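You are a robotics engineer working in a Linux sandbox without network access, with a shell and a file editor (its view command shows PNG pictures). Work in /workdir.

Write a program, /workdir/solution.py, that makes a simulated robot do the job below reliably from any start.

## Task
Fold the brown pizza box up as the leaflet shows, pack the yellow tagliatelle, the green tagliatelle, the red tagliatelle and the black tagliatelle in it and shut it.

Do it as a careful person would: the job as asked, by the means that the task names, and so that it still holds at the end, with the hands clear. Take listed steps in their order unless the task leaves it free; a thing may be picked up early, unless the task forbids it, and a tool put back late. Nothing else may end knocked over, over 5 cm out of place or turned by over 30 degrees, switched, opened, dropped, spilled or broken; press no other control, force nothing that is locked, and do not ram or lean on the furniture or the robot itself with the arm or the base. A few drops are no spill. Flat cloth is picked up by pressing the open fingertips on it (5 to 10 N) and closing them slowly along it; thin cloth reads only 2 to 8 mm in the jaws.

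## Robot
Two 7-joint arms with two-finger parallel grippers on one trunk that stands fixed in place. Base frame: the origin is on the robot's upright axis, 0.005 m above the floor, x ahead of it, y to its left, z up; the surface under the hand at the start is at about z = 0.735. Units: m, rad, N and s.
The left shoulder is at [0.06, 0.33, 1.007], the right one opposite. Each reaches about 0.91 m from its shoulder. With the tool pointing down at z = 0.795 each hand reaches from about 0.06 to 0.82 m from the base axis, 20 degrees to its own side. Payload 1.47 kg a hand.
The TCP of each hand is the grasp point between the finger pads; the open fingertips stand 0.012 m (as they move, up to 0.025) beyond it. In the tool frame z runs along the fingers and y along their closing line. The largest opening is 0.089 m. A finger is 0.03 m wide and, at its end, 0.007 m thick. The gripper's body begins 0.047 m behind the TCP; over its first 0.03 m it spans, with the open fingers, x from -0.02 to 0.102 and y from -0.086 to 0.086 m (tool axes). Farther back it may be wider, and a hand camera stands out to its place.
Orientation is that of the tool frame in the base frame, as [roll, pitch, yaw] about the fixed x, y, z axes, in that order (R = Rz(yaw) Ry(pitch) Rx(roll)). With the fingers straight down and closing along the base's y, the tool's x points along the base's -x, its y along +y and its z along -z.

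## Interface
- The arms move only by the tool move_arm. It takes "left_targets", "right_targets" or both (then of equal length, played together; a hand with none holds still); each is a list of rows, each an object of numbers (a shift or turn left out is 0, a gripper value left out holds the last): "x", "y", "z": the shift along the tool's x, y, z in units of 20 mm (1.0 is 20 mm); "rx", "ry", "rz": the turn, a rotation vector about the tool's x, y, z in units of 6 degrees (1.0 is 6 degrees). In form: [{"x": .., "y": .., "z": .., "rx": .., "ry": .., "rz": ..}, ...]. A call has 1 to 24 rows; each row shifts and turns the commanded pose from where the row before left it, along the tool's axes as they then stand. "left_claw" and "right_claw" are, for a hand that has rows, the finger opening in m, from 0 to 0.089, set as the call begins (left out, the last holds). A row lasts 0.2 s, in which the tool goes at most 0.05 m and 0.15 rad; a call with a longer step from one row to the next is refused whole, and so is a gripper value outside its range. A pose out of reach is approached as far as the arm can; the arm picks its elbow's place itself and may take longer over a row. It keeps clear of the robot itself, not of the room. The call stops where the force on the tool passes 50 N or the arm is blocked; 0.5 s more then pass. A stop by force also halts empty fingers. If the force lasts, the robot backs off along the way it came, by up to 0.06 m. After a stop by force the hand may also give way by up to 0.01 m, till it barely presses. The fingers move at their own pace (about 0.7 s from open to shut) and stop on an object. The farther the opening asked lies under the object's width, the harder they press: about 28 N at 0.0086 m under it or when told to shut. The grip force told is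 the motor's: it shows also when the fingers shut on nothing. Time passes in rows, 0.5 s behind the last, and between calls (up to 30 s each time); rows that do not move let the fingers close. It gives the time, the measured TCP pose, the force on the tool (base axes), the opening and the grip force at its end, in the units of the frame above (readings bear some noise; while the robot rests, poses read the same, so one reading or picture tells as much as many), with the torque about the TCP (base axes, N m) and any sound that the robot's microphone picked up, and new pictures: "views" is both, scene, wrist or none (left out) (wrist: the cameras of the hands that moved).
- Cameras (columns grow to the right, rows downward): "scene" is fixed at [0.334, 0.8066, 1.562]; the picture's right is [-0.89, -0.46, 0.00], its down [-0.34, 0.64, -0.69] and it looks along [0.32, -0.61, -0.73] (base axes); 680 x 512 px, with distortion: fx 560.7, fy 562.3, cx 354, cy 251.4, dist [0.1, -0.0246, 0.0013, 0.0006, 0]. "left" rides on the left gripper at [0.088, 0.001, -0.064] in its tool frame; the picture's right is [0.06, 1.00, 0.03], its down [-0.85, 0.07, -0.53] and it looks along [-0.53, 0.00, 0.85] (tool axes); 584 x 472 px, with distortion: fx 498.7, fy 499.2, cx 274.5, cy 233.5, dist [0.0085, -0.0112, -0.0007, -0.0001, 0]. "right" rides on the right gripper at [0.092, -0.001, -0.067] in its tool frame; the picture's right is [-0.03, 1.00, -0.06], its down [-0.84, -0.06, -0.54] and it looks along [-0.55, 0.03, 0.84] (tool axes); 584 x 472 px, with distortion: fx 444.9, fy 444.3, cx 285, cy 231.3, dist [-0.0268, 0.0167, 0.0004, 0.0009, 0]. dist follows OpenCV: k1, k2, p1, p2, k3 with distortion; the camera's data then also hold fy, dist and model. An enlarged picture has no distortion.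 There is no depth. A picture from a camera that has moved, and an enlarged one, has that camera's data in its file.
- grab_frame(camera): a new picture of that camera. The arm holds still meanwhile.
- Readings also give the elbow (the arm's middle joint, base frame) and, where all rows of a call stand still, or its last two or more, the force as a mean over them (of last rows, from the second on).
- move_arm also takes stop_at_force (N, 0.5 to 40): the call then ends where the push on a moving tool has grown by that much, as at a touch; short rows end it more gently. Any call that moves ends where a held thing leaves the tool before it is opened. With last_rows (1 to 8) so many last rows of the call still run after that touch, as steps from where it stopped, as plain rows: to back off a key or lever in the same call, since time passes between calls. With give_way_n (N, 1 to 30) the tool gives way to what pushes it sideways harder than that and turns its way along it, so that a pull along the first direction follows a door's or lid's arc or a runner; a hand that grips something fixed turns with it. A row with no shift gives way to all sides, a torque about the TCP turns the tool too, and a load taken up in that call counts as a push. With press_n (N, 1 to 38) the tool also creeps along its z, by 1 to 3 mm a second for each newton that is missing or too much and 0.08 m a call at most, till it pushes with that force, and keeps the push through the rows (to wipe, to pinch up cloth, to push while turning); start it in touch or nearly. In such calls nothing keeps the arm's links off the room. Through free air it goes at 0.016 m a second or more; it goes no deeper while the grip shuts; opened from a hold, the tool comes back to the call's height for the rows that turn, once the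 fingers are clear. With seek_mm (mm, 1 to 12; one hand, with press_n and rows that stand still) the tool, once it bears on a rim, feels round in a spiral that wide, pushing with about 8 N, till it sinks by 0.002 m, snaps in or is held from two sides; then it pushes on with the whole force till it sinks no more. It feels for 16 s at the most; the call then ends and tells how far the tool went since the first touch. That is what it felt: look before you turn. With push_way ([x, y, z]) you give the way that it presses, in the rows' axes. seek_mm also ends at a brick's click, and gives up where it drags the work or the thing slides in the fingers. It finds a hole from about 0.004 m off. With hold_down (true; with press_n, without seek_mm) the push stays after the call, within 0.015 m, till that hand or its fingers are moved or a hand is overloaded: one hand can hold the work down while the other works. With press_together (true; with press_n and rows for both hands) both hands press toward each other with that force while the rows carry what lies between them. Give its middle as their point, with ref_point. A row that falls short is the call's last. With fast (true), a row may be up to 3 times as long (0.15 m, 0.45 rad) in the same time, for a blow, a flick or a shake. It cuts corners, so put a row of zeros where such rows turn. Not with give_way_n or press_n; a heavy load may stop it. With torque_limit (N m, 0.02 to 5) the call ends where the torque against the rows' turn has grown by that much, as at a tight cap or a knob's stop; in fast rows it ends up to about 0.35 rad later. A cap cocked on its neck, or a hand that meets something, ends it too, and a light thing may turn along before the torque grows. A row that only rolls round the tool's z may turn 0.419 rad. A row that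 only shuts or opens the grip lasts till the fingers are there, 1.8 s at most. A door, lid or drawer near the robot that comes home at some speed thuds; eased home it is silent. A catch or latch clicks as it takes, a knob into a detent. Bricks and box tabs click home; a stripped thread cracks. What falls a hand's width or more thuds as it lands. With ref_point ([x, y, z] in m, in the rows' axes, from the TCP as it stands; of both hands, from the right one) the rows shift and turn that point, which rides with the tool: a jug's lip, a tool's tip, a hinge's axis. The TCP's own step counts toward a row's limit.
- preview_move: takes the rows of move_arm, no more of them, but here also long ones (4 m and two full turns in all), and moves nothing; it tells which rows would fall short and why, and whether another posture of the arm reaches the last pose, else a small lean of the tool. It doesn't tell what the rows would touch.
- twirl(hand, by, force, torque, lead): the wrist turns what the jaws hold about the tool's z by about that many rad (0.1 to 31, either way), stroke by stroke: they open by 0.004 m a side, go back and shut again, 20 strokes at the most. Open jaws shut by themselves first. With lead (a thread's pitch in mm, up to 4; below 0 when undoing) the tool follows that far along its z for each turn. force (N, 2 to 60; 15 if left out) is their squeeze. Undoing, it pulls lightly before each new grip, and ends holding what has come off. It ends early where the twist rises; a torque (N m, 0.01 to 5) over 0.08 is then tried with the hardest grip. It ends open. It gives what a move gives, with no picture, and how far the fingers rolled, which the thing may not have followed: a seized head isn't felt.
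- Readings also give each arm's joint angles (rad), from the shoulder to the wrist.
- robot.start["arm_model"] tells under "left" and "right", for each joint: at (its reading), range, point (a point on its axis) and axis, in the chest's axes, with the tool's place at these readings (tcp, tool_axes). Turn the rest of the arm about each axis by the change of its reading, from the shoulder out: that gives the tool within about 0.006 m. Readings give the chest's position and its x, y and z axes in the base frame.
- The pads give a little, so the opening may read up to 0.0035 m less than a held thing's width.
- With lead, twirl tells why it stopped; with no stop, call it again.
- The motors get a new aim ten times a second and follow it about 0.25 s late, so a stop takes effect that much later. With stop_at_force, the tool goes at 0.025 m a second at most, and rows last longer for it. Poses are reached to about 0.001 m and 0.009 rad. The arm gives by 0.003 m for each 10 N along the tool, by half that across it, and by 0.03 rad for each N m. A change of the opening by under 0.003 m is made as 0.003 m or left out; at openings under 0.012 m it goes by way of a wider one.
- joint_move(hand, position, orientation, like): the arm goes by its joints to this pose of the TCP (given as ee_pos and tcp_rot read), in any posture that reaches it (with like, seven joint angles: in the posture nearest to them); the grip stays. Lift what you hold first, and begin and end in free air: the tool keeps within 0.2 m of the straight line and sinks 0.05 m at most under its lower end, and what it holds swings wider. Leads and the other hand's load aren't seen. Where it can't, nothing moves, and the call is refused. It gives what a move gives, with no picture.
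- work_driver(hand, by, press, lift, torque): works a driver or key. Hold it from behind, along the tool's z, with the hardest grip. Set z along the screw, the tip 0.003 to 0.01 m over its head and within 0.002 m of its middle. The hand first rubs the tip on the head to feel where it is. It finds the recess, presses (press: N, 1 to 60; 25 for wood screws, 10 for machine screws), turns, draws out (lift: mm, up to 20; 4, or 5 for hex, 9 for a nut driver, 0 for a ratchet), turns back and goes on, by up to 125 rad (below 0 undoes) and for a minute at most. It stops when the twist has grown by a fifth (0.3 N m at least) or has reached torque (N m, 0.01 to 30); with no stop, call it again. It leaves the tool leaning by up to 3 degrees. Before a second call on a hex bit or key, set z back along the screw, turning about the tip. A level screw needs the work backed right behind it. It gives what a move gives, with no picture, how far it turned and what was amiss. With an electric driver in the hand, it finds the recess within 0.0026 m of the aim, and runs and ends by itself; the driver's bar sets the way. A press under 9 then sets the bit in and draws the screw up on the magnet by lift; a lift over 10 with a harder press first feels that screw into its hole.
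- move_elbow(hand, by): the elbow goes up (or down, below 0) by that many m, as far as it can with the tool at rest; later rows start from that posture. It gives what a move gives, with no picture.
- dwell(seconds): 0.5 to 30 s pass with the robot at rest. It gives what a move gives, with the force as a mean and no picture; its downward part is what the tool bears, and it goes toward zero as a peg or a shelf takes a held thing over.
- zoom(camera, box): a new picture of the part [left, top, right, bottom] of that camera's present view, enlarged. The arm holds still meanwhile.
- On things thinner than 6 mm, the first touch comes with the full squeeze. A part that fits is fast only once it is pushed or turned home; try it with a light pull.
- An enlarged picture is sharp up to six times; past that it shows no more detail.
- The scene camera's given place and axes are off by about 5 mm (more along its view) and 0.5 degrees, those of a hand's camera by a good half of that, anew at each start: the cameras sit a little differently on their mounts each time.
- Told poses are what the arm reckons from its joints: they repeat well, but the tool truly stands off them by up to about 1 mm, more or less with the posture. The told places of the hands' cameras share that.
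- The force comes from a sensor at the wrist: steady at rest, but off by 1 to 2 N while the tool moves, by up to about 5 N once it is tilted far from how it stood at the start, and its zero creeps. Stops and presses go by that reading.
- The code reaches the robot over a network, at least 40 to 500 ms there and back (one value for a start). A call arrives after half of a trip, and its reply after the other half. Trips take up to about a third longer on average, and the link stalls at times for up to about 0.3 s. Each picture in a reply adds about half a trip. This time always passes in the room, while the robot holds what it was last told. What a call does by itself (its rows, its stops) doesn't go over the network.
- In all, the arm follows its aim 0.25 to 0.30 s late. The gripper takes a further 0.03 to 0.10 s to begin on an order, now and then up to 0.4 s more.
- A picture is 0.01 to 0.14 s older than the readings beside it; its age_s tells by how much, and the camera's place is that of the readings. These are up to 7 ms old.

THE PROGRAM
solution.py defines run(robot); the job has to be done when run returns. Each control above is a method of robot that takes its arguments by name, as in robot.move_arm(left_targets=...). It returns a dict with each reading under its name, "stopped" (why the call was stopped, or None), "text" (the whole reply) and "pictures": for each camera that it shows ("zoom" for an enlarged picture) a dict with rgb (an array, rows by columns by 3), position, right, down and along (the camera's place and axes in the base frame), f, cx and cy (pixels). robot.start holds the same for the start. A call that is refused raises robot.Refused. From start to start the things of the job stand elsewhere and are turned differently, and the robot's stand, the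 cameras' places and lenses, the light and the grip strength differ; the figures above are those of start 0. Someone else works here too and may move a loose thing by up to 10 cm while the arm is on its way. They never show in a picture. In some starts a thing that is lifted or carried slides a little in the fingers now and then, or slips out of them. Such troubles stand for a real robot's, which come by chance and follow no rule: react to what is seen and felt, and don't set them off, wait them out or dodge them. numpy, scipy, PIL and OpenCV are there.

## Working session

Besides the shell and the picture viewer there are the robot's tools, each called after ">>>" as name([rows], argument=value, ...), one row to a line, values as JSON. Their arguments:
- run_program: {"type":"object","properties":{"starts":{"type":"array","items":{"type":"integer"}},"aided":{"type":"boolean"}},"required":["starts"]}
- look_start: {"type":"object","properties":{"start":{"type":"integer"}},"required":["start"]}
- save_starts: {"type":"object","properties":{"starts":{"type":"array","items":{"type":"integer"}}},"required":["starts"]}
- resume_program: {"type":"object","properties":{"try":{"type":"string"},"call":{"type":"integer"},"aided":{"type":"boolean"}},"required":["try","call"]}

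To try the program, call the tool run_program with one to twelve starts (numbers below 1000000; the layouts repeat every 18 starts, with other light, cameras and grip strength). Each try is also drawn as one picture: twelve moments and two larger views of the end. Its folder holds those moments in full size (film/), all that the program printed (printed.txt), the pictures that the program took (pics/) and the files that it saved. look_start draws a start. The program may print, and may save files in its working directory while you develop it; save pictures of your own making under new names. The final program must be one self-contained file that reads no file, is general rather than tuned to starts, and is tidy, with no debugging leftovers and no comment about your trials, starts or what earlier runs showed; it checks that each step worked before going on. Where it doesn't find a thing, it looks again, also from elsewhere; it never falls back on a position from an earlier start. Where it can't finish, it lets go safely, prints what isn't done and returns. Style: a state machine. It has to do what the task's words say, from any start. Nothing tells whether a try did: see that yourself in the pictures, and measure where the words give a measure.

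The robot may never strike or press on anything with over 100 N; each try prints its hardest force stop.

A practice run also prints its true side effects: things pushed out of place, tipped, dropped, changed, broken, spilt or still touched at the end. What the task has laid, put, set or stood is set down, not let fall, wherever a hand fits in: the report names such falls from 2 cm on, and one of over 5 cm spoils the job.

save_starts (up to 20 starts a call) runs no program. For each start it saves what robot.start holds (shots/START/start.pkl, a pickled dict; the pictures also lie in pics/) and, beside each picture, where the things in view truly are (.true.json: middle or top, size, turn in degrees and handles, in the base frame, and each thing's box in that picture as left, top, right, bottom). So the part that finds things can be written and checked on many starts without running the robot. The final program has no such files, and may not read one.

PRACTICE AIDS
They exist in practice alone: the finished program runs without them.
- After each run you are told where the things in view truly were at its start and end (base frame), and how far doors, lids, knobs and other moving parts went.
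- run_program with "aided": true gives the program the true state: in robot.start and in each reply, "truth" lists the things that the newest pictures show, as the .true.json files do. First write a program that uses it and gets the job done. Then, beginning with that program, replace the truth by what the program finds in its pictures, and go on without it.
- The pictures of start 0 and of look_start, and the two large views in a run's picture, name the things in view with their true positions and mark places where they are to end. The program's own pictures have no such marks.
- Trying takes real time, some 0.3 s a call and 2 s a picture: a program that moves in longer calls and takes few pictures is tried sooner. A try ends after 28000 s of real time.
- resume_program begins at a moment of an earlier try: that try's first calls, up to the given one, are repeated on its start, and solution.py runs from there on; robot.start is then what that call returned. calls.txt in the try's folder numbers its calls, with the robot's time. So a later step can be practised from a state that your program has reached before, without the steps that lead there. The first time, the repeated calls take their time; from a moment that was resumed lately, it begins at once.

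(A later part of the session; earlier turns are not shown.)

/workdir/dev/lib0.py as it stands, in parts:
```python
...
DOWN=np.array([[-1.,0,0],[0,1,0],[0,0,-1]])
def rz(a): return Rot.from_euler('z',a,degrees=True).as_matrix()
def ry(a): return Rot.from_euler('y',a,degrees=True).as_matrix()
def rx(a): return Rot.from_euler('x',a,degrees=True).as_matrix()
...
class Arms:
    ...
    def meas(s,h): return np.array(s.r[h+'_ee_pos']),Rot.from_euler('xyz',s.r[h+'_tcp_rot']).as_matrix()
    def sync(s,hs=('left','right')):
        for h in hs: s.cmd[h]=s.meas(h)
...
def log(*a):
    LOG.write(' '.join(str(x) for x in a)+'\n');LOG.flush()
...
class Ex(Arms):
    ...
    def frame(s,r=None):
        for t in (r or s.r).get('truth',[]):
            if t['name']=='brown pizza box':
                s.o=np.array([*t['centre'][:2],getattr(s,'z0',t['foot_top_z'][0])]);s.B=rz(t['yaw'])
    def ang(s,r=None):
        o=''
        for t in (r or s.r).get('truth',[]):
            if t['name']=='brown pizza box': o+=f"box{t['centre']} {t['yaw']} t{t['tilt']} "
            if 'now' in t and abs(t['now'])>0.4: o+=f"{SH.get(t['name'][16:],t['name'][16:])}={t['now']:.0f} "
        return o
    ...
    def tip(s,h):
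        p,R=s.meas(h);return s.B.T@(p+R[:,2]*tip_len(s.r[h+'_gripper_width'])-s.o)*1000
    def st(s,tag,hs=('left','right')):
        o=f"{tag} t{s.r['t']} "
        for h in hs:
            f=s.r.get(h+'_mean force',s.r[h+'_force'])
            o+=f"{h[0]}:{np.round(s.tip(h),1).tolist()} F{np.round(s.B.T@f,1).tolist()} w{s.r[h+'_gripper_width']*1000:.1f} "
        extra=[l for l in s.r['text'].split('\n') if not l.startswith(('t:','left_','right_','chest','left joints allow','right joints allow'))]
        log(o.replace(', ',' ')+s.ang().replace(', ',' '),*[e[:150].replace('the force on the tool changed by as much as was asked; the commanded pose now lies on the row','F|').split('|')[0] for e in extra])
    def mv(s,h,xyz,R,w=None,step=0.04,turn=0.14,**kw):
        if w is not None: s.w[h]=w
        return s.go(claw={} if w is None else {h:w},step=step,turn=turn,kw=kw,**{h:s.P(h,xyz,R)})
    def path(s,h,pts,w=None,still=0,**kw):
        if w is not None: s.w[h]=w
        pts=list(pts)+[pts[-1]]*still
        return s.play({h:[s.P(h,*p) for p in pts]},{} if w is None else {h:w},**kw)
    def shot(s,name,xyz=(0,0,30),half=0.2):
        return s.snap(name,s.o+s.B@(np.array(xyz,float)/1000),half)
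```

```bash
cd /workdir && cat > dev/e2.py <<'E'
def now(A,n):
    for t in A.r['truth']:
        if t['name'].endswith(n): return t['now']
def run(robot):
    A=Ex(robot)
    RR=rx(35)@rz(-270)@DOWN
    t=A.tip('right')
    A.path('right',[(t,RR)],still=5,press_n=20,hold_down=True,push_way=list(RR.T@[0,0,-1.]));A.st('r press')
    A.frame()
    L=('left',)
    for name,R,w,off in (('outer',rz(270)@DOWN,0,[0,-6,0]),('pad',ry(4)@rz(270)@DOWN,0.08,[0,40,0])):
        o=R@off;log(name,o)
        def pt(x,z): return (np.array([x,30,z])-o,R)
        A.mv('left',*pt(144,20),w=w);A.mv('left',*pt(140,5))
        A.mv('left',*pt(140,-4),step=0.002,stop_at_force=3);A.st('touch',L)
        z=(A.tip('left')+o)[2]
        A.mv('left',*pt(128,z-0.3),step=0.002,stop_at_force=5);A.st('edge',L)
        x=(A.tip('left')+o)[0]
        pw=list(R.T@[-1.,0,0])
        A.path('left',[pt(x,z)],still=2,press_n=6,push_way=pw);A.st('press',L)
        for dz in (3,4,6,6):
            A.r=robot.move_arm(left_targets=[dict(zip('xyz',map(float,R.T@[0,0,dz/40.])))]*2+[{}]*2,press_n=6,push_way=pw);A.st('up',L)
        A.sync(L)
        A.shot(name,(110,30,20),0.1)
        if now(A,'right side')>10:
            c=A.tip('left')+o
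            A.path('left',[pt(c[0]+6,c[2])],still=2);A.st('release',L)
    x=c[0]
    A.mv('left',*pt(140,0.5));A.mv('left',*pt(128,z-0.3),step=0.002,stop_at_force=5);A.st('edge',L)
    x=(A.tip('left')+o)[0]-1
    for a in (3,6,10,20,30,45,60,75,90,100):
        A.path('left',[pt(x-54+54*np.cos(np.radians(a)),z+min(54*np.sin(np.radians(a)),45))],still=2);A.st(f'a{a}',L)
    t=A.tip('left')
    for d in (5,10,20,30,40,50):
        A.path('left',[(t+[d,0,0],R)],still=2);A.st(f'd{d}',L)
    A.r=robot.dwell(seconds=10);A.st('dwell')
E
cat dev/lib0.py dev/e2.py > solution.py
```

```text
(no output)
```

>>> resume_program(try="005_start5", call=21, aided=true)

```text
start 5: the program crashed; ended at 65 s after 21 calls; force stops 0; side effects: gift box is still touched; picture: runs/007_start5/film.png
truly, at the start (base frame, m): brown pizza box middle [0.506, 0.111, 0.743], turned 4.0 degrees; tagliatelle middle [0.606, -0.122, 0.755], turned -168.0 degrees; brown pizza box inside top [0.506, 0.113, 0.744], turned 4.0 degrees; tagliatelle middle [0.66, -0.338, 0.755], turned 7.0 degrees; tagliatelle middle [0.719, -0.097, 0.755], turned 76.0 degrees; tagliatelle middle [0.727, -0.189, 0.755], turned -147.0 degrees; brown pizza box right back ear middle [0.605, 0.231, 0.743], turned to 0.0 degrees (shut 90.0, open 0.0); brown pizza box back wall middle [0.497, 0.224, 0.743], turned to -0.0 degrees (shut 90.0, open 0.0); brown pizza box right side middle [0.614, 0.119, 0.743], turned to -0.0 degrees (shut 90.0, open 0.0); brown pizza box right lid wing middle [0.586, 0.342, 0.743], turned to 0.0 degrees (shut 90.0, open 0.0); brown pizza box lid middle [0.489, 0.332, 0.743], turned to 0.0 degrees (shut 90.0, open 0.0); brown pizza box left back ear middle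 [0.389, 0.215, 0.743], turned to 0.0 degrees (shut 90.0, open 0.0); brown pizza box left side middle [0.398, 0.103, 0.743], turned to -0.0 degrees (shut 90.0, open 0.0); brown pizza box right front ear middle [0.622, 0.007, 0.743], turned to -0.0 degrees (shut 90.0, open 0.0); brown pizza box inner wall middle [0.519, -0.061, 0.743], turned to -0.0 degrees (shut 90.0, open 0.0); brown pizza box left lid wing middle [0.391, 0.327, 0.743], turned to 0.0 degrees (shut 90.0, open 0.0)
truly, at the end (base frame, m): brown pizza box middle [0.506, 0.115, 0.743], turned 6.0 degrees; tagliatelle middle [0.606, -0.122, 0.755], turned -168.0 degrees; brown pizza box inside top [0.505, 0.116, 0.744], turned 6.0 degrees; tagliatelle middle [0.719, -0.097, 0.755], turned 76.0 degrees; brown pizza box right side middle [0.613, 0.127, 0.743], turned to 0.3 degrees (shut 90.0, open 0.0); brown pizza box front wall middle [0.518, 0.002, 0.743], turned to 0.0 degrees (shut 90.0, open 0.0); brown pizza box wall top middle [0.522, -0.028, 0.743], turned to -0.0 degrees (shut 90.0, open 0.0); brown pizza box right back ear middle [0.6, 0.239, 0.743], turned to 0.0 degrees (shut 90.0, open 0.0); brown pizza box left front ear middle [0.411, -0.009, 0.743], turned to 0.0 degrees (shut 90.0, open 0.0); brown pizza box inner wall middle [0.525, -0.057, 0.743], turned to -0.0 degrees (shut 90.0, open 0.0); brown pizza box left side middle [0.398, 0.102, 0.743], turned to 0.0 degrees (shut 90.0, open 0.0); brown pizza box back wall middle [0.493, 0.227, 0.743], turned to -0.0 degrees (shut 90.0, open 0.0); brown pizza box left back ear middle [0.386, 0.214, 0.743], turned to 0.0 degrees (shut 90.0, open 0.0); brown pizza box right lid wing middle [0.577, 0.349, 0.743], turned to 0.0 degrees (shut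 90.0, open 0.0); brown pizza box lid middle [0.481, 0.335, 0.743], turned to 0.0 degrees (shut 90.0, open 0.0); brown pizza box left lid wing middle [0.383, 0.327, 0.743], turned to 0.0 degrees (shut 90.0, open 0.0)
truly, parts that move: brown pizza box right back ear turns from 90 (shut) to 0 (open) degrees: 0 at the start, 0 to 0 on the way, 0 at the end; brown pizza box back wall turns from 90 (shut) to 0 (open) degrees: -0 at the start, -0 to -0 on the way, -0 at the end; brown pizza box right side turns from 90 (shut) to 0 (open) degrees: -0 at the start, -0 to 6.8 on the way, 0.3 at the end; brown pizza box right lid wing turns from 90 (shut) to 0 (open) degrees: 0 at the start, 0 to 0 on the way, 0 at the end; brown pizza box lid turns from 90 (shut) to 0 (open) degrees: 0 at the start, 0 to 0 on the way, 0 at the end; brown pizza box left back ear turns from 90 (shut) to 0 (open) degrees: 0 at the start, 0 to 0 on the way, 0 at the end; brown pizza box left side turns from 90 (shut) to 0 (open) degrees: -0 at the start, -0 to -0 on the way, 0 at the end; brown pizza box right front ear turns from 90 (shut) to 0 (open) degrees: -0 at the start, -0 to -0 on the way, 0 at the end
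Traceback (most recent call last):
  File "solution.py", line 118, in run
    x=c[0]
      ^
UnboundLocalError: cannot access local variable 'c' where it is not associated with a value
```

```bash
cd /workdir; cat $(ls -d runs/*|tail -1)/log.txt
```

```text
r press t37.6 l:[149.5 29.4 1.0] F[-0.3 0.5 -0.1] w0.0 r:[-16.6 -48.7 11.7] F[-4.7 -4.1 18.1] w0.0 box[0.508 0.113 0.743] 5.0 t0 
outer [-6.00000000e+00  1.33226763e-15  0.00000000e+00]
touch t41.6 l:[145.5 29.7 0.6] F[-0.1 0.6 -0.1] w0.0 box[0.508 0.113 0.743] 5.0 t0  stopped in row 5 (left hand): F
edge t43.4 l:[140.7 30.6 0.8] F[-0.0 -0.1 -0.5] w0.0 box[0.507 0.113 0.743] 5.0 t0 Rs=1  stopped in row 6 (left hand): F
press t44.7 l:[139.4 30.8 0.9] F[4.8 0.5 -0.7] w0.0 box[0.507 0.114 0.743] 5.0 t0 Rs=1 
up t46.1 l:[138.3 32.0 4.1] F[5.4 1.4 -1.8] w0.0 box[0.506 0.114 0.743] 6.0 t0 Rs=4 
up t47.5 l:[137.9 31.8 6.9] F[5.7 2.0 -2.6] w0.0 box[0.506 0.114 0.743] 6.0 t0 Rs=7 
up t49.0 l:[128.8 29.8 13.9] F[-0.2 0.2 -0.5] w0.0 box[0.506 0.114 0.743] 6.0 t0 
up t50.4 l:[118.8 29.3 19.4] F[-0.1 -0.1 -0.5] w0.0 box[0.506 0.114 0.743] 6.0 t0 
pad [ 3.99025620e+01 -8.88178420e-15 -2.79025895e+00]
touch t55.6 l:[100.9 30.4 3.7] F[-0.8 0.3 0.9] w79.5 box[0.506 0.114 0.743] 6.0 t0  stopped in row 5 (left hand): F
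edge t57.8 l:[92.3 30.8 3.4] F[1.6 1.3 -0.5] w80.0 box[0.506 0.114 0.743] 6.0 t0  stopped in row 7 (left hand): F
press t59.0 l:[91.6 30.5 4.0] F[4.9 1.4 -0.5] w81.3 box[0.506 0.114 0.743] 6.0 t0 Rs=1 
up t60.4 l:[91.4 30.9 6.5] F[5.7 1.2 -1.8] w80.8 box[0.506 0.114 0.743] 6.0 t0 Rs=3 
up t61.9 l:[90.7 31.3 10.2] F[5.9 1.1 -2.9] w81.3 box[0.506 0.115 0.743] 6.0 t0 Rs=7 
up t63.3 l:[84.9 29.9 16.3] F[-0.2 0.1 -0.3] w79.5 box[0.506 0.115 0.743] 6.0 t0 
up t64.8 l:[74.1 29.0 22.6] F[-0.4 -0.0 -0.5] w79.5 box[0.506 0.115 0.743] 6.0 t0 
```

```bash
cd /workdir && cat > dev/e2.py <<'E'
def now(A,n):
    for t in A.r['truth']:
        if t['name'].endswith(n): return t['now']
def run(robot):
    A=Ex(robot)
    RR=rx(35)@rz(-270)@DOWN
    t=A.tip('right')
    A.mv('right',(-20,-50,20),RR);A.mv('right',(-20,-5,20),RR);A.mv('right',(-20,-5,13),RR)
    A.path('right',[((-20,-5,13),RR)],still=8,press_n=30,hold_down=True,push_way=list(RR.T@[0,0,-1.]));A.st('r press')
    A.frame()
    L=('left',)
    for name,R,w,off in (('outer',rz(270)@DOWN,0,[0,-6,0]),('pad',ry(4)@rz(270)@DOWN,0.08,[0,40,0])):
        o=R@off;log(name,o)
        def pt(x,z): return (np.array([x,10,z])-o,R)
        A.mv('left',*pt(144,20),w=w);A.mv('left',*pt(140,5))
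        A.mv('left',*pt(140,-4),step=0.002,stop_at_force=3);A.st('touch',L)
        z=(A.tip('left')+o)[2]
        A.mv('left',*pt(128,z-0.3),step=0.002,stop_at_force=5);A.st('edge',L)
        x=(A.tip('left')+o)[0]
        pw=list(R.T@[-1.,0,0])
        A.path('left',[pt(x,z)],still=2,press_n=11,push_way=pw);A.st('press',L)
        for dz in (3,3,3,3,4,4,4):
            A.r=robot.move_arm(left_targets=[dict(zip('xyz',map(float,R.T@[0,0,dz/40.])))]*2+[{}]*2,press_n=11,push_way=pw);A.st('up',L)
            if now(A,'right side')<1:break
        A.sync(L)
        if now(A,'right side')>10:
            c=A.tip('left')+o
            A.path('left',[pt(c[0]+10,c[2])],still=2);A.st('release',L)
            break
    else: return
    A.mv('left',*pt(140,1.5))
    for x,z in ((130,1.5),(125,8),(120,16),(115,25),(105,34),(95,39),(83,40),(73,39),(63,35)):
        A.path('left',[pt(x,z)],still=2);A.st(f'a',L)
    t=A.tip('left')
    for d in (3,6,10,15,20,30):
        A.path('left',[(t+[d,0,0],R)],still=2);A.st(f'd{d}',L)
    A.r=robot.dwell(seconds=8);A.st('dwell')
E
cat dev/lib0.py dev/e2.py > solution.py
```

```text
(no output)
```

>>> resume_program(try="005_start5", call=21, aided=true)

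```text
start 5: the program ran to its end; ended at 70 s after 24 calls; force stops 0; side effects: gift box is still touched; picture: runs/008_start5/film.png
truly, at the start (base frame, m): brown pizza box middle [0.506, 0.111, 0.743], turned 4.0 degrees; tagliatelle middle [0.606, -0.122, 0.755], turned -168.0 degrees; brown pizza box inside top [0.506, 0.113, 0.744], turned 4.0 degrees; tagliatelle middle [0.66, -0.338, 0.755], turned 7.0 degrees; tagliatelle middle [0.719, -0.097, 0.755], turned 76.0 degrees; tagliatelle middle [0.727, -0.189, 0.755], turned -147.0 degrees; brown pizza box right back ear middle [0.605, 0.231, 0.743], turned to 0.0 degrees (shut 90.0, open 0.0); brown pizza box back wall middle [0.497, 0.224, 0.743], turned to -0.0 degrees (shut 90.0, open 0.0); brown pizza box right side middle [0.614, 0.119, 0.743], turned to -0.0 degrees (shut 90.0, open 0.0); brown pizza box right lid wing middle [0.586, 0.342, 0.743], turned to 0.0 degrees (shut 90.0, open 0.0); brown pizza box lid middle [0.489, 0.332, 0.743], turned to 0.0 degrees (shut 90.0, open 0.0); brown pizza box left back ear middle [0.389, 0.215, 0.743], turned to 0.0 degrees (shut 90.0, open 0.0); brown pizza box left side middle [0.398, 0.103, 0.743], turned to -0.0 degrees (shut 90.0, open 0.0); brown pizza box right front ear middle [0.622, 0.007, 0.743], turned to -0.0 degrees (shut 90.0, open 0.0); brown pizza box inner wall middle [0.519, -0.061, 0.743], turned to -0.0 degrees (shut 90.0, open 0.0); brown pizza box left lid wing middle [0.391, 0.327, 0.743], turned to 0.0 degrees (shut 90.0, open 0.0)
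truly, at the end (base frame, m): brown pizza box middle [0.508, 0.115, 0.743], turned 5.0 degrees; tagliatelle middle [0.606, -0.122, 0.755], turned -168.0 degrees; brown pizza box inside top [0.508, 0.117, 0.744], turned 5.0 degrees; tagliatelle middle [0.719, -0.097, 0.755], turned 76.0 degrees; brown pizza box right side middle [0.616, 0.125, 0.743], turned to 0.0 degrees (shut 90.0, open 0.0); brown pizza box left side middle [0.4, 0.105, 0.743], turned to 0.0 degrees (shut 90.0, open 0.0); brown pizza box front wall middle [0.518, 0.002, 0.743], turned to 0.0 degrees (shut 90.0, open 0.0); brown pizza box right back ear middle [0.605, 0.237, 0.743], turned to 0.0 degrees (shut 90.0, open 0.0); brown pizza box left front ear middle [0.411, -0.007, 0.743], turned to 0.0 degrees (shut 90.0, open 0.0); brown pizza box back wall middle [0.498, 0.228, 0.743], turned to 0.0 degrees (shut 90.0, open 0.0); brown pizza box inner wall middle [0.524, -0.057, 0.743], turned to -0.0 degrees (shut 90.0, open 0.0); brown pizza box left back ear middle [0.39, 0.217, 0.743], turned to 0.0 degrees (shut 90.0, open 0.0); brown pizza box right lid wing middle [0.585, 0.347, 0.743], turned to 0.0 degrees (shut 90.0, open 0.0); brown pizza box lid middle [0.488, 0.335, 0.743], turned to -0.0 degrees (shut 90.0, open 0.0); brown pizza box left lid wing middle [0.39, 0.33, 0.743], turned to 0.0 degrees (shut 90.0, open 0.0); pizza box leaflet middle [0.892, 0.21, 0.874], turned -96.0 degrees
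truly, parts that move: brown pizza box right back ear turns from 90 (shut) to 0 (open) degrees: 0 at the start, 0 to 0 on the way, 0 at the end; brown pizza box back wall turns from 90 (shut) to 0 (open) degrees: -0 at the start, -0 to -0 on the way, 0 at the end; brown pizza box right side turns from 90 (shut) to 0 (open) degrees: -0 at the start, -0 to 12.6 on the way, 0 at the end; brown pizza box right lid wing turns from 90 (shut) to 0 (open) degrees: 0 at the start, 0 to 0 on the way, 0 at the end; brown pizza box lid turns from 90 (shut) to 0 (open) degrees: 0 at the start, 0 to 0 on the way, -0 at the end; brown pizza box left back ear turns from 90 (shut) to 0 (open) degrees: 0 at the start, 0 to 0 on the way, 0 at the end; brown pizza box left side turns from 90 (shut) to 0 (open) degrees: -0 at the start, -0 to -0 on the way, 0 at the end; brown pizza box right front ear turns from 90 (shut) to 0 (open) degrees: -0 at the start, -0 to -0 on the way, 0 at the end
```

```bash
cd /workdir; cat $(ls -d runs/*|tail -1)/log.txt
```

```text
r press t40.9 l:[149.6 29.3 1.2] F[-0.2 0.3 -0.1] w0.0 r:[-17.3 -3.0 11.6] F[-6.2 -5.8 24.0] w0.0 box[0.508 0.113 0.743] 5.0 t0 
outer [-6.00000000e+00  1.33226763e-15  0.00000000e+00]
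touch t45.8 l:[146.0 9.7 0.4] F[0.3 0.8 1.0] w0.0 box[0.509 0.113 0.743] 5.0 t0  stopped in row 5 (left hand): F
edge t47.3 l:[141.9 10.3 0.6] F[1.7 0.3 0.2] w0.0 box[0.509 0.113 0.743] 5.0 t0  stopped in row 5 (left hand): F
press t48.6 l:[140.8 10.5 2.4] F[9.8 -1.5 -1.2] w0.0 box[0.509 0.113 0.743] 5.0 t0 Rs=2 
up t50.0 l:[140.3 10.8 4.6] F[11.0 -1.8 -1.4] w0.0 box[0.509 0.114 0.743] 5.0 t0 Rs=4 
up t51.4 l:[140.2 11.1 6.8] F[10.7 -0.8 -2.3] w0.0 box[0.509 0.114 0.743] 5.0 t0 Rs=7 
up t52.8 l:[139.8 11.2 9.2] F[11.0 -1.0 -3.0] w0.0 box[0.509 0.114 0.743] 5.0 t0 Rs=10 
up t54.3 l:[139.3 11.6 12.2] F[10.1 -0.8 -3.0] w0.0 box[0.508 0.114 0.743] 5.0 t0 Rs=12 
up t55.7 l:[122.9 9.9 17.1] F[-0.2 -0.0 -0.3] w0.0 box[0.508 0.114 0.743] 5.0 t0 
pad [ 3.99025620e+01 -8.88178420e-15 -2.79025895e+00]
touch t59.5 l:[99.9 9.3 3.8] F[-0.0 0.7 0.9] w79.5 box[0.509 0.114 0.743] 5.0 t0  stopped in row 5 (left hand): F
edge t61.1 l:[95.1 10.3 3.7] F[2.3 0.1 0.6] w80.3 box[0.509 0.114 0.743] 5.0 t0  stopped in row 5 (left hand): F
press t62.3 l:[93.8 10.6 5.7] F[9.0 -1.5 -1.2] w82.4 box[0.509 0.114 0.743] 5.0 t0 Rs=2 
up t63.8 l:[93.3 10.8 8.1] F[11.1 -1.5 -1.8] w82.4 box[0.508 0.114 0.743] 5.0 t0 Rs=5 
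up t65.2 l:[93.0 10.8 10.7] F[10.8 -1.0 -2.6] w81.9 box[0.508 0.114 0.743] 5.0 t0 Rs=8 
up t66.6 l:[92.5 11.4 13.4] F[10.5 -1.3 -3.4] w81.9 box[0.508 0.115 0.743] 5.0 t0 Rs=11 
up t68.1 l:[91.7 12.1 15.9] F[10.2 -1.2 -3.1] w81.9 box[0.508 0.115 0.743] 5.0 t0 Rs=13 
up t69.5 l:[78.1 10.3 19.3] F[0.1 0.2 -0.4] w79.5 box[0.508 0.115 0.743] 5.0 t0 
```

```bash
cd /workdir && cat > dev/e2.py <<'E'
def now(A,n):
    for t in A.r['truth']:
        if t['name'].endswith(n): return t['now']
def run(robot):
    A=Ex(robot)
    RR=rx(35)@rz(-270)@DOWN
    t=A.tip('right')
    A.mv('right',(-20,-50,20),RR);A.mv('right',(-20,10,20),RR);A.mv('right',(-20,10,13),RR)
    A.path('right',[((-20,10,13),RR)],still=12,press_n=35,hold_down=True,push_way=list(RR.T@[0,0,-1.]));A.st('r press')
    A.frame()
    L=('left',)
    def st(tag):
        a=np.radians(now(A,'right side'));f=A.B.T@A.r['left_mean force']+[0,0,0.4];c=A.tip('left')+o
        log(tag,'a %.1f c %.1f %.1f F %.1f %.1f Ft %.1f Fr %.1f'%(np.degrees(a),c[0],c[2],f[0],f[2],f[0]*np.sin(a)-f[2]*np.cos(a),f[0]*np.cos(a)+f[2]*np.sin(a)),'Mtip %.3f'%((f[0]*(c[2]-1.5)-f[2]*(c[0]-81.5))/1000),A.ang().split('Rs')[0],A.r['right_force'])
    for name,R,w,off in (('pad',ry(4)@rz(270)@DOWN,0.08,[0,40,0]),):
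        o=R@off;log(name,o)
        def pt(x,z): return (np.array([x,0,z])-o,R)
        A.mv('left',*pt(144,20),w=w);A.mv('left',*pt(140,5))
        A.mv('left',*pt(140,-4),step=0.002,stop_at_force=3);A.st('touch',L)
        z=(A.tip('left')+o)[2]
        A.mv('left',*pt(128,z-0.3),step=0.002,stop_at_force=5);A.st('edge',L)
        x=(A.tip('left')+o)[0]
        pw=list(R.T@[-1.,0,0])
        A.path('left',[pt(x,z)],still=2,press_n=14,push_way=pw);st('press')
        for dz in (5,4,3,3,3,3,3,4,4,4):
            a=np.radians(now(A,'right side')+2)
            A.r=robot.move_arm(left_targets=[dict(zip('xyz',map(float,R.T@[-np.sin(a),0,np.cos(a)]*dz/40)))]*2+[{}]*2,press_n=20,push_way=list(R.T@[-np.cos(a),0,-np.sin(a)]));st('up')
            if now(A,'right side')<np.degrees(a)-5:break
        A.sync(L)
        c=A.tip('left')+o
        A.path('left',[pt(c[0]+6,c[2]+4),pt(145,c[2]+4)],still=2);st('release')
    A.shot('rel',(100,0,20),0.12)
    if now(A,'right side')<5: return
    R=ry(20)@rz(270)@DOWN;o=R@[0,-6,0]
    A.mv('left',*pt(150,30),w=0)
    A.mv('left',*pt(140,6))
    for x,z in ((130,6),(128,12),(124,20),(117,28),(108,35),(97,40),(85,41),(74,39),(64,35)):
        A.path('left',[pt(x,z)],still=2);st(f'a')
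    t=A.tip('left')
    for d in (3,6,10,15,20,30):
        A.path('left',[(t+[d,0,0],R)],still=2);st(f'd{d}')
    A.r=robot.dwell(seconds=8);st('dwell')
E
cat dev/lib0.py dev/e2.py > solution.py
```

```text
(no output)
```

>>> resume_program(try="005_start5", call=21, aided=true)

```text
start 5: the program ran to its end; ended at 95 s after 39 calls; force stops 0; side effects: gift box is still touched; picture: runs/009_start5/film.png
truly, at the start (base frame, m): brown pizza box middle [0.506, 0.111, 0.743], turned 4.0 degrees; tagliatelle middle [0.606, -0.122, 0.755], turned -168.0 degrees; brown pizza box inside top [0.506, 0.113, 0.744], turned 4.0 degrees; tagliatelle middle [0.66, -0.338, 0.755], turned 7.0 degrees; tagliatelle middle [0.719, -0.097, 0.755], turned 76.0 degrees; tagliatelle middle [0.727, -0.189, 0.755], turned -147.0 degrees; brown pizza box right back ear middle [0.605, 0.231, 0.743], turned to 0.0 degrees (shut 90.0, open 0.0); brown pizza box back wall middle [0.497, 0.224, 0.743], turned to -0.0 degrees (shut 90.0, open 0.0); brown pizza box right side middle [0.614, 0.119, 0.743], turned to -0.0 degrees (shut 90.0, open 0.0); brown pizza box right lid wing middle [0.586, 0.342, 0.743], turned to 0.0 degrees (shut 90.0, open 0.0); brown pizza box lid middle [0.489, 0.332, 0.743], turned to 0.0 degrees (shut 90.0, open 0.0); brown pizza box left back ear middle [0.389, 0.215, 0.743], turned to 0.0 degrees (shut 90.0, open 0.0); brown pizza box left side middle [0.398, 0.103, 0.743], turned to -0.0 degrees (shut 90.0, open 0.0); brown pizza box right front ear middle [0.622, 0.007, 0.743], turned to -0.0 degrees (shut 90.0, open 0.0); brown pizza box inner wall middle [0.519, -0.061, 0.743], turned to -0.0 degrees (shut 90.0,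 open 0.0); brown pizza box left lid wing middle [0.391, 0.327, 0.743], turned to 0.0 degrees (shut 90.0, open 0.0)
truly, at the end (base frame, m): brown pizza box middle [0.509, 0.117, 0.743], turned 5.0 degrees; brown pizza box inside top [0.508, 0.118, 0.744], turned 5.0 degrees; tagliatelle middle [0.66, -0.338, 0.755], turned 7.0 degrees; brown pizza box right side middle [0.616, 0.126, 0.747], turned to 9.3 degrees (shut 90.0, open 0.0); brown pizza box left side middle [0.401, 0.107, 0.743], turned to 0.0 degrees (shut 90.0, open 0.0); brown pizza box right front ear middle [0.626, 0.014, 0.748], turned to 1.0 degrees (shut 90.0, open 0.0); brown pizza box front wall middle [0.519, 0.004, 0.743], turned to 0.0 degrees (shut 90.0, open 0.0); brown pizza box back wall middle [0.498, 0.229, 0.743], turned to 0.0 degrees (shut 90.0, open 0.0); brown pizza box right back ear middle [0.606, 0.238, 0.748], turned to 1.1 degrees (shut 90.0, open 0.0); brown pizza box left front ear middle [0.411, -0.005, 0.743], turned to 0.0 degrees (shut 90.0, open 0.0); brown pizza box wall top middle [0.522, -0.026, 0.743], turned to -0.0 degrees (shut 90.0, open 0.0); brown pizza box left back ear middle [0.391, 0.219, 0.743], turned to 0.0 degrees (shut 90.0, open 0.0); brown pizza box inner wall middle [0.524, -0.055, 0.743], turned to -0.0 degrees (shut 90.0, open 0.0); brown pizza box lid middle [0.489, 0.337, 0.743], turned to -0.0 degrees (shut 90.0, open 0.0); brown pizza box right lid wing middle [0.585, 0.349, 0.743], turned to -0.0 degrees (shut 90.0, open 0.0); brown pizza box left lid wing middle [0.391, 0.331, 0.743], turned to 0.0 degrees (shut 90.0, open 0.0)
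truly, parts that move: brown pizza box right back ear turns from 90 (shut) to 0 (open) degrees: 0 at the start, 0 to 1.1 on the way, 1.1 at the end; brown pizza box back wall turns from 90 (shut) to 0 (open) degrees: -0 at the start, -0 to -0 on the way, 0 at the end; brown pizza box right side turns from 90 (shut) to 0 (open) degrees: -0 at the start, -0 to 50.9 on the way, 9.3 at the end; brown pizza box right lid wing turns from 90 (shut) to 0 (open) degrees: 0 at the start, 0 to 0 on the way, -0 at the end; brown pizza box lid turns from 90 (shut) to 0 (open) degrees: 0 at the start, 0 to 0 on the way, -0 at the end; brown pizza box left back ear turns from 90 (shut) to 0 (open) degrees: 0 at the start, 0 to 0 on the way, 0 at the end; brown pizza box left side turns from 90 (shut) to 0 (open) degrees: -0 at the start, -0 to -0 on the way, 0 at the end; brown pizza box right front ear turns from 90 (shut) to 0 (open) degrees: -0 at the start, -0 to 1 on the way, 1 at the end
```

```bash
cd /workdir; cat $(ls -d runs/*|tail -1)/log.txt
```

```text
r press t41.7 l:[149.6 29.4 1.1] F[-0.0 0.5 0.0] w0.0 r:[-16.5 12.8 11.9] F[-7.3 -7.4 29.4] w0.0 box[0.509 0.114 0.743] 5.0 t0 
pad [ 3.99025620e+01 -8.88178420e-15 -2.79025895e+00]
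touch t46.3 l:[100.5 0.0 3.6] F[-0.3 0.5 0.0] w79.5 box[0.509 0.114 0.743] 4.0 t0  stopped in row 5 (left hand): F
edge t48.1 l:[95.0 0.2 3.7] F[1.5 -0.0 -0.2] w80.0 box[0.509 0.114 0.743] 4.0 t0  stopped in row 6 (left hand): F
press a 3.4 c 133.2 3.6 F 11.5 -1.0 Ft 1.7 Fr 11.4 Mtip 0.075 box[0.509, 0.114, 0.743] 4.0 t0  [-7.4, -8.0, 35.0]
up a 10.5 c 130.4 9.6 F 17.5 -1.3 Ft 4.5 Fr 17.0 Mtip 0.206 box[0.508, 0.115, 0.743] 5.0 t0  [-8.4, -7.6, 35.1]
up a 15.1 c 128.7 13.7 F 20.1 -1.2 Ft 6.4 Fr 19.1 Mtip 0.301 box[0.508, 0.116, 0.743] 5.0 t0  [-9.0, -7.3, 35.0]
up a 19.2 c 127.2 17.4 F 19.7 0.6 Ft 5.9 Fr 18.8 Mtip 0.287 box[0.508, 0.116, 0.743] 5.0 t0  [-9.3, -7.2, 35.3]
up a 23.5 c 125.7 20.7 F 20.1 1.5 Ft 6.6 Fr 19.0 Mtip 0.318 box[0.508, 0.116, 0.743] 5.0 t0  [-9.3, -7.2, 35.3]
up a 27.0 c 124.2 23.5 F 20.1 3.2 Ft 6.3 Fr 19.3 Mtip 0.305 box[0.507, 0.116, 0.743] 5.0 t0  [-9.4, -7.3, 35.2]
up a 31.9 c 121.6 27.3 F 19.2 4.4 Ft 6.4 Fr 18.7 Mtip 0.318 box[0.507, 0.116, 0.743] 5.0 t0  [-9.4, -7.2, 35.2]
up a 35.8 c 119.6 30.2 F 19.4 6.7 Ft 6.0 Fr 19.7 Mtip 0.304 box[0.507, 0.116, 0.743] 5.0 t0  [-9.4, -7.1, 35.0]
up a 40.4 c 116.9 33.6 F 18.7 8.2 Ft 5.9 Fr 19.5 Mtip 0.309 box[0.507, 0.116, 0.743] 5.0 t0  [-9.4, -7.2, 35.0]
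up a 45.3 c 113.6 36.8 F 17.9 9.7 Ft 5.9 Fr 19.5 Mtip 0.318 box[0.507, 0.116, 0.743] 6.0 t0  [-9.5, -7.2, 35.0]
up a 50.9 c 109.7 40.2 F 17.1 11.4 Ft 6.1 Fr 19.7 Mtip 0.340 box[0.507, 0.116, 0.743] 6.0 t0  [-9.2, -7.1, 34.9]
release a 22.5 c 131.0 31.2 F 0.3 -0.3 Ft 0.4 Fr 0.2 Mtip 0.024 box[0.507, 0.116, 0.743] 5.0 t0  [-9.0, -6.8, 34.8]
a a -0.0 c 116.3 5.5 F 9.4 16.6 Ft -16.6 Fr 9.4 Mtip -0.541 box[0.507, 0.116, 0.743] 5.0 t0 RFe=1 RBe=1  [-8.8, -5.9, 34.4]
a a -0.0 c 111.2 5.9 F 5.9 10.3 Ft -10.3 Fr 5.9 Mtip -0.279 box[0.507, 0.116, 0.743] 5.0 t0 RFe=1 RBe=1  [-8.9, -6.0, 34.4]
a a 1.4 c 102.7 7.5 F 1.0 1.9 Ft -1.8 Fr 1.0 Mtip -0.034 box[0.507, 0.116, 0.743] 5.0 t0  [-8.8, -6.2, 34.7]
a a 9.3 c 95.4 15.0 F -0.2 -0.3 Ft 0.3 Fr -0.3 Mtip 0.001 box[0.508, 0.116, 0.743] 5.0 t0  [-8.8, -5.9, 34.4]
a a 9.3 c 86.3 21.4 F -0.4 -0.4 Ft 0.3 Fr -0.4 Mtip -0.005 box[0.508, 0.116, 0.743] 5.0 t0  [-8.5, -5.7, 34.5]
a a 9.3 c 75.7 26.5 F -0.0 0.2 Ft -0.2 Fr -0.0 Mtip 0.000 box[0.508, 0.116, 0.743] 5.0 t0  [-8.4, -5.6, 34.3]
a a 9.3 c 64.0 28.3 F -0.1 -0.2 Ft 0.2 Fr -0.1 Mtip -0.005 box[0.508, 0.116, 0.743] 5.0 t0  [-8.3, -5.4, 34.1]
a a 9.3 c 52.4 26.3 F -0.4 -0.2 Ft 0.1 Fr -0.4 Mtip -0.015 box[0.508, 0.116, 0.743] 5.0 t0  [-8.1, -5.4, 34.1]
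a a 9.3 c 42.7 22.0 F -0.1 -0.3 Ft 0.2 Fr -0.2 Mtip -0.013 box[0.508, 0.116, 0.743] 5.0 t0  [-8.0, -5.1, 33.9]
d3 a 9.3 c 27.8 13.4 F 6.4 5.4 Ft -4.3 Fr 7.2 Mtip 0.367 box[0.508, 0.116, 0.743] 5.0 t0  [-8.8, -5.9, 33.8]
d6 a 9.3 c 28.8 12.9 F 2.8 6.5 Ft -5.9 Fr 3.8 Mtip 0.374 box[0.508, 0.116, 0.743] 5.0 t0  [-8.2, -5.7, 33.9]
d10 a 9.3 c 30.6 12.0 F -1.2 6.1 Ft -6.3 Fr -0.2 Mtip 0.300 box[0.508, 0.116, 0.743] 5.0 t0  [-7.0, -4.9, 33.3]
d15 a 9.3 c 35.6 9.3 F -0.1 -0.0 Ft -0.0 Fr -0.1 Mtip -0.000 box[0.508, 0.116, 0.743] 5.0 t0  [-7.3, -4.9, 33.8]
d20 a 9.3 c 41.2 9.6 F 0.1 -0.5 Ft 0.5 Fr 0.0 Mtip -0.018 box[0.508, 0.116, 0.743] 5.0 t0  [-7.2, -4.9, 33.6]
d30 a 9.3 c 50.8 8.6 F 0.2 -0.1 Ft 0.2 Fr 0.2 Mtip -0.003 box[0.508, 0.116, 0.743] 5.0 t0  [-7.3, -4.9, 33.8]
dwell a 9.3 c 50.7 8.7 F -0.0 0.1 Ft -0.1 Fr -0.0 Mtip 0.002 box[0.509, 0.117, 0.743] 5.0 t0  [-6.4, -4.5, 33.2]
```

```bash
cd /workdir && tail -2 runs/009_start5/calls.txt; cat > dev/e2.py <<'E'
def now(A,n):
    for t in A.r['truth']:
        if t['name'].endswith(n): return t['now']
def run(robot):
    A=Ex(robot)
    L=('left',)
    def st(tag):
        a=np.radians(now(A,'right side'));f=A.B.T@A.r['left_mean force']+[0,0,0.4];c=A.tip('left')+o
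        e=A.B.T@(A.meas('left')[0]-A.cmd['left'][0])*1000
        log(tag,'a %.1f c %.1f %.1f F %.1f %.1f e %.1f %.1f'%(np.degrees(a),c[0],c[2],f[0],f[2],e[0],e[2]),'Mtip %.3f'%((f[0]*(c[2]-1.5)-f[2]*(c[0]-81.5))/1000))
    R=ry(25)@rz(270)@DOWN;o=R@[0,40,0]
    def pt(x,z): return (np.array([x,0,z])-o,R)
    A.mv('left',A.tip('left')+[30,0,30],R)
    A.mv('left',*pt(150,40),w=0.08)
    for z in (5,2,0,-3,-6,-3,0,4):
        A.mv('left',*pt(150,z));A.path('left',[pt(150,z)],still=1);st(f'z{z}')
    for x,z in ((133,4),(130,10),(126,18),(120,26),(112,32),(104,36)):
        A.path('left',[pt(x,z)],still=2);st(f'a')
    for x,z in ((110,30),(116,24),(122,16),(130,8)):
        A.path('left',[pt(x,z)],still=2);st(f'r')
    A.mv('left',*pt(150,10));A.mv('left',*pt(150,70))
    R=ry(0)@rz(270)@DOWN;o=R@[0,-6,0]
    A.mv('left',*pt(160,70),w=0);A.mv('left',*pt(160,12));A.mv('left',*pt(135,14))
    for x,z in ((122,25),(108,36),(95,42),(83,45)):
        A.path('left',[pt(x,z)],still=2);st(f'a')
    for x in (88,93,98,108,118):
        A.path('left',[pt(x,45)],still=2);st(f'r')
    A.r=robot.dwell(seconds=5);st('dwell')
    A.path('left',[pt(83,45)],still=2);st(f'a')
    A.r=robot.dwell(seconds=10);st('dwell')
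    A.path('left',[pt(95,45),pt(105,45),pt(118,45)],still=2);st(f'r')
    A.path('left',[pt(83,45),pt(66,42)],still=2);st(f'a')
    A.path('left',[pt(75,45),pt(85,45),pt(95,45),pt(118,45)],still=2);st(f'r')
    A.r=robot.dwell(seconds=5);st('dwell')
E
cat dev/lib0.py dev/e2.py > solution.py
```

```text
59 86.5 s move_arm
60 95.1 s dwell
```

>>> resume_program(try="009_start5", call=60, aided=true)

```text
start 5: the program ran to its end; ended at 170 s after 50 calls; force stops 0; side effects: gift box is still touched; picture: runs/010_start5/film.png
truly, at the start (base frame, m): brown pizza box middle [0.506, 0.111, 0.743], turned 4.0 degrees; tagliatelle middle [0.606, -0.122, 0.755], turned -168.0 degrees; brown pizza box inside top [0.506, 0.113, 0.744], turned 4.0 degrees; tagliatelle middle [0.66, -0.338, 0.755], turned 7.0 degrees; tagliatelle middle [0.719, -0.097, 0.755], turned 76.0 degrees; tagliatelle middle [0.727, -0.189, 0.755], turned -147.0 degrees; brown pizza box right back ear middle [0.605, 0.231, 0.743], turned to 0.0 degrees (shut 90.0, open 0.0); brown pizza box back wall middle [0.497, 0.224, 0.743], turned to -0.0 degrees (shut 90.0, open 0.0); brown pizza box right side middle [0.614, 0.119, 0.743], turned to -0.0 degrees (shut 90.0, open 0.0); brown pizza box right lid wing middle [0.586, 0.342, 0.743], turned to 0.0 degrees (shut 90.0, open 0.0); brown pizza box lid middle [0.489, 0.332, 0.743], turned to 0.0 degrees (shut 90.0, open 0.0); brown pizza box left back ear middle [0.389, 0.215, 0.743], turned to 0.0 degrees (shut 90.0, open 0.0); brown pizza box left side middle [0.398, 0.103, 0.743], turned to -0.0 degrees (shut 90.0, open 0.0); brown pizza box right front ear middle [0.622, 0.007, 0.743], turned to -0.0 degrees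 (shut 90.0, open 0.0); brown pizza box inner wall middle [0.519, -0.061, 0.743], turned to -0.0 degrees (shut 90.0, open 0.0); brown pizza box left lid wing middle [0.391, 0.327, 0.743], turned to 0.0 degrees (shut 90.0, open 0.0)
truly, at the end (base frame, m): brown pizza box middle [0.51, 0.117, 0.743], turned 5.0 degrees; tagliatelle middle [0.606, -0.122, 0.755], turned -168.0 degrees; brown pizza box inside top [0.51, 0.119, 0.744], turned 5.0 degrees; brown pizza box right side middle [0.609, 0.126, 0.763], turned to 49.7 degrees (shut 90.0, open 0.0); brown pizza box left side middle [0.403, 0.108, 0.743], turned to 0.0 degrees (shut 90.0, open 0.0); brown pizza box front wall middle [0.52, 0.004, 0.743], turned to 0.0 degrees (shut 90.0, open 0.0); brown pizza box back wall middle [0.501, 0.23, 0.743], turned to 0.0 degrees (shut 90.0, open 0.0); brown pizza box right front ear middle [0.618, 0.013, 0.763], turned to 1.0 degrees (shut 90.0, open 0.0); brown pizza box right back ear middle [0.599, 0.238, 0.763], turned to 1.0 degrees (shut 90.0, open 0.0); brown pizza box left front ear middle [0.412, -0.004, 0.743], turned to -0.0 degrees (shut 90.0, open 0.0); brown pizza box left back ear middle [0.393, 0.221, 0.743], turned to 0.0 degrees (shut 90.0, open 0.0); brown pizza box inner wall middle [0.525, -0.055, 0.743], turned to -0.0 degrees (shut 90.0, open 0.0); brown pizza box lid middle [0.492, 0.338, 0.743], turned to -0.0 degrees (shut 90.0, open 0.0); brown pizza box right lid wing middle [0.589, 0.349, 0.743], turned to -0.0 degrees (shut 90.0, open 0.0); brown pizza box left lid wing middle [0.394, 0.333, 0.743], turned to 0.0 degrees (shut 90.0, open 0.0); pizza box leaflet middle [0.892, 0.21, 0.874], turned -96.0 degrees
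truly, parts that move: brown pizza box right back ear turns from 90 (shut) to 0 (open) degrees: 0 at the start, 0 to 1.1 on the way, 1 at the end; brown pizza box back wall turns from 90 (shut) to 0 (open) degrees: -0 at the start, -0 to -0 on the way, 0 at the end; brown pizza box right side turns from 90 (shut) to 0 (open) degrees: -0 at the start, -0 to 97.5 on the way, 49.7 at the end; brown pizza box right lid wing turns from 90 (shut) to 0 (open) degrees: 0 at the start, 0 to 0 on the way, -0 at the end; brown pizza box lid turns from 90 (shut) to 0 (open) degrees: 0 at the start, 0 to 0 on the way, -0 at the end; brown pizza box left back ear turns from 90 (shut) to 0 (open) degrees: 0 at the start, 0 to 0 on the way, 0 at the end; brown pizza box left side turns from 90 (shut) to 0 (open) degrees: -0 at the start, -0 to -0 on the way, 0 at the end; brown pizza box right front ear turns from 90 (shut) to 0 (open) degrees: -0 at the start, -0 to 1 on the way, 1 at the end
```

```bash
cd /workdir; cat $(ls -d runs/*|tail -1)/log.txt
```

```text
z5 a 9.3 c 149.5 5.5 F -0.1 -0.3 e -0.5 0.5 Mtip 0.018
z2 a 9.3 c 149.7 2.8 F -0.2 1.7 e -0.3 0.8 Mtip -0.113
z0 a 9.3 c 150.4 1.6 F 0.8 3.0 e 0.3 1.6 Mtip -0.209
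z-3 a 9.3 c 151.5 0.1 F 2.0 3.8 e 1.3 2.8 Mtip -0.268
z-6 a 9.3 c 151.2 -2.9 F 1.9 3.1 e 0.9 2.7 Mtip -0.225
z-3 a 9.3 c 150.4 -2.0 F 0.5 2.0 e 0.3 0.8 Mtip -0.138
z0 a 9.3 c 149.7 0.7 F -1.0 1.1 e -0.3 0.7 Mtip -0.076
z4 a 9.3 c 149.5 4.0 F -0.3 -0.3 e -0.4 -0.0 Mtip 0.020
a a 9.5 c 132.4 4.7 F -0.2 -0.2 e -0.6 0.7 Mtip 0.010
a a 16.6 c 130.5 10.8 F 2.0 -0.3 e 0.3 0.6 Mtip 0.033
a a 25.6 c 127.0 18.7 F 4.4 -0.9 e 0.7 0.4 Mtip 0.116
a a 35.9 c 122.1 26.9 F 6.0 -1.4 e 1.8 0.5 Mtip 0.209
a a 47.5 c 114.3 33.8 F 7.5 -0.3 e 1.9 1.3 Mtip 0.253
a a 57.1 c 106.8 37.7 F 6.6 0.0 e 2.4 1.2 Mtip 0.237
r a 50.0 c 111.0 30.6 F 4.7 -0.0 e 0.8 0.3 Mtip 0.136
r a 41.6 c 116.5 24.3 F 3.2 -0.1 e 0.4 0.1 Mtip 0.076
r a 31.7 c 121.7 16.0 F 1.1 -0.6 e -0.3 -0.1 Mtip 0.039
r a 26.5 c 129.1 8.6 F 0.2 -0.3 e -0.9 0.6 Mtip 0.016
a a 47.4 c 126.3 29.5 F 7.9 2.8 e 4.1 4.5 Mtip 0.094
a a 67.4 c 111.1 39.9 F 6.7 3.1 e 2.9 3.9 Mtip 0.168
a a 83.6 c 96.8 44.1 F 4.3 1.3 e 1.8 2.1 Mtip 0.164
a a 97.5 c 84.0 44.5 F 4.1 -2.1 e 0.9 -0.5 Mtip 0.181
r a 92.3 c 89.0 44.9 F 3.0 -1.5 e 1.0 -0.1 Mtip 0.142
r a 87.7 c 92.9 45.3 F 2.3 -1.3 e -0.1 0.3 Mtip 0.114
r a 81.8 c 98.4 45.6 F 1.9 -1.2 e 0.4 0.6 Mtip 0.103
r a 63.7 c 107.4 45.2 F 1.4 -0.3 e -0.6 0.2 Mtip 0.070
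r a 49.7 c 117.4 45.1 F -0.3 -0.3 e -0.6 0.1 Mtip -0.005
dwell a 49.7 c 117.4 45.2 F -0.5 -0.3 e -0.6 0.2 Mtip -0.011
a a 49.7 c 82.1 45.1 F -0.6 -0.1 e -0.9 0.1 Mtip -0.028
dwell a 49.7 c 82.6 45.5 F -0.2 0.1 e -0.4 0.5 Mtip -0.009
r a 49.7 c 117.6 45.2 F -0.3 -0.3 e -0.4 0.2 Mtip -0.001
a a 49.7 c 65.4 42.5 F -0.4 -0.2 e -0.6 0.5 Mtip -0.019
r a 49.7 c 117.3 45.2 F 0.2 -0.4 e -0.7 0.2 Mtip 0.023
dwell a 49.7 c 117.2 45.3 F -0.3 -0.3 e -0.8 0.3 Mtip -0.003
```

```bash
cd /workdir && tail -1 runs/010_start5/calls.txt; cat > dev/e2.py <<'E'
def now(A,n):
    for t in A.r['truth']:
        if t['name'].endswith(n): return t['now']
def run(robot):
    A=Ex(robot)
    L=('left',)
    def st(tag):
        a=np.radians(now(A,'right side'));f=A.B.T@A.r['left_mean force']+[0,0,0.4];c=A.tip('left')
        log(tag,'a %.1f c %.1f %.1f F %.1f %.1f'%(np.degrees(a),c[0],c[2],f[0],f[2]),[l for l in A.r['text'].split('\n') if not l.startswith(('t:','left_','right_','chest','left joints allow','right joints allow'))])
    R=ry(0)@rz(270)@DOWN
    def pt(x,z): return (np.array([x,65,z]),R)
    def arc(a):
        r=np.radians(a);u=np.array([np.cos(r),np.sin(r)]);n=np.array([np.sin(r),-np.cos(r)])
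        if a<=90: c=np.array([81.5,1.5])+54*u+1.5*n+[14,-12]
        else: c=np.array([81.5,1.5])+44*u+1.5*n+n*max(6*n[0],14*n[0]-7*n[1])
        return pt(*c)
    def sweep(a,b): return [arc(x) for x in np.linspace(a,b,int(abs(b-a)/10)+2)[1:]]
    A.mv('left',*pt(140,50));A.mv('left',*arc(40))
    A.path('left',sweep(40,90),still=2);st('fold')
    A.r=robot.dwell(seconds=10);st('dwell')
    A.path('left',sweep(90,40),still=2);st('rel')
    for m,b in ((125,50),(125,50),(150,60),(170,70),(182,70)):
        A.path('left',sweep(b,m),still=2);st('fold')
        A.path('left',sweep(m,b),still=2);st('rel')
    A.path('left',sweep(70,182),still=2);st('fold')
    A.r=robot.dwell(seconds=5);st('dwell')
    A.shot('over',(60,0,20),0.15)
    A.path('left',sweep(182,70),still=2);st('rel')
    A.r=robot.dwell(seconds=10);st('dwell')
E
cat dev/lib0.py dev/e2.py > solution.py
```

```text
110 169.8 s dwell
```

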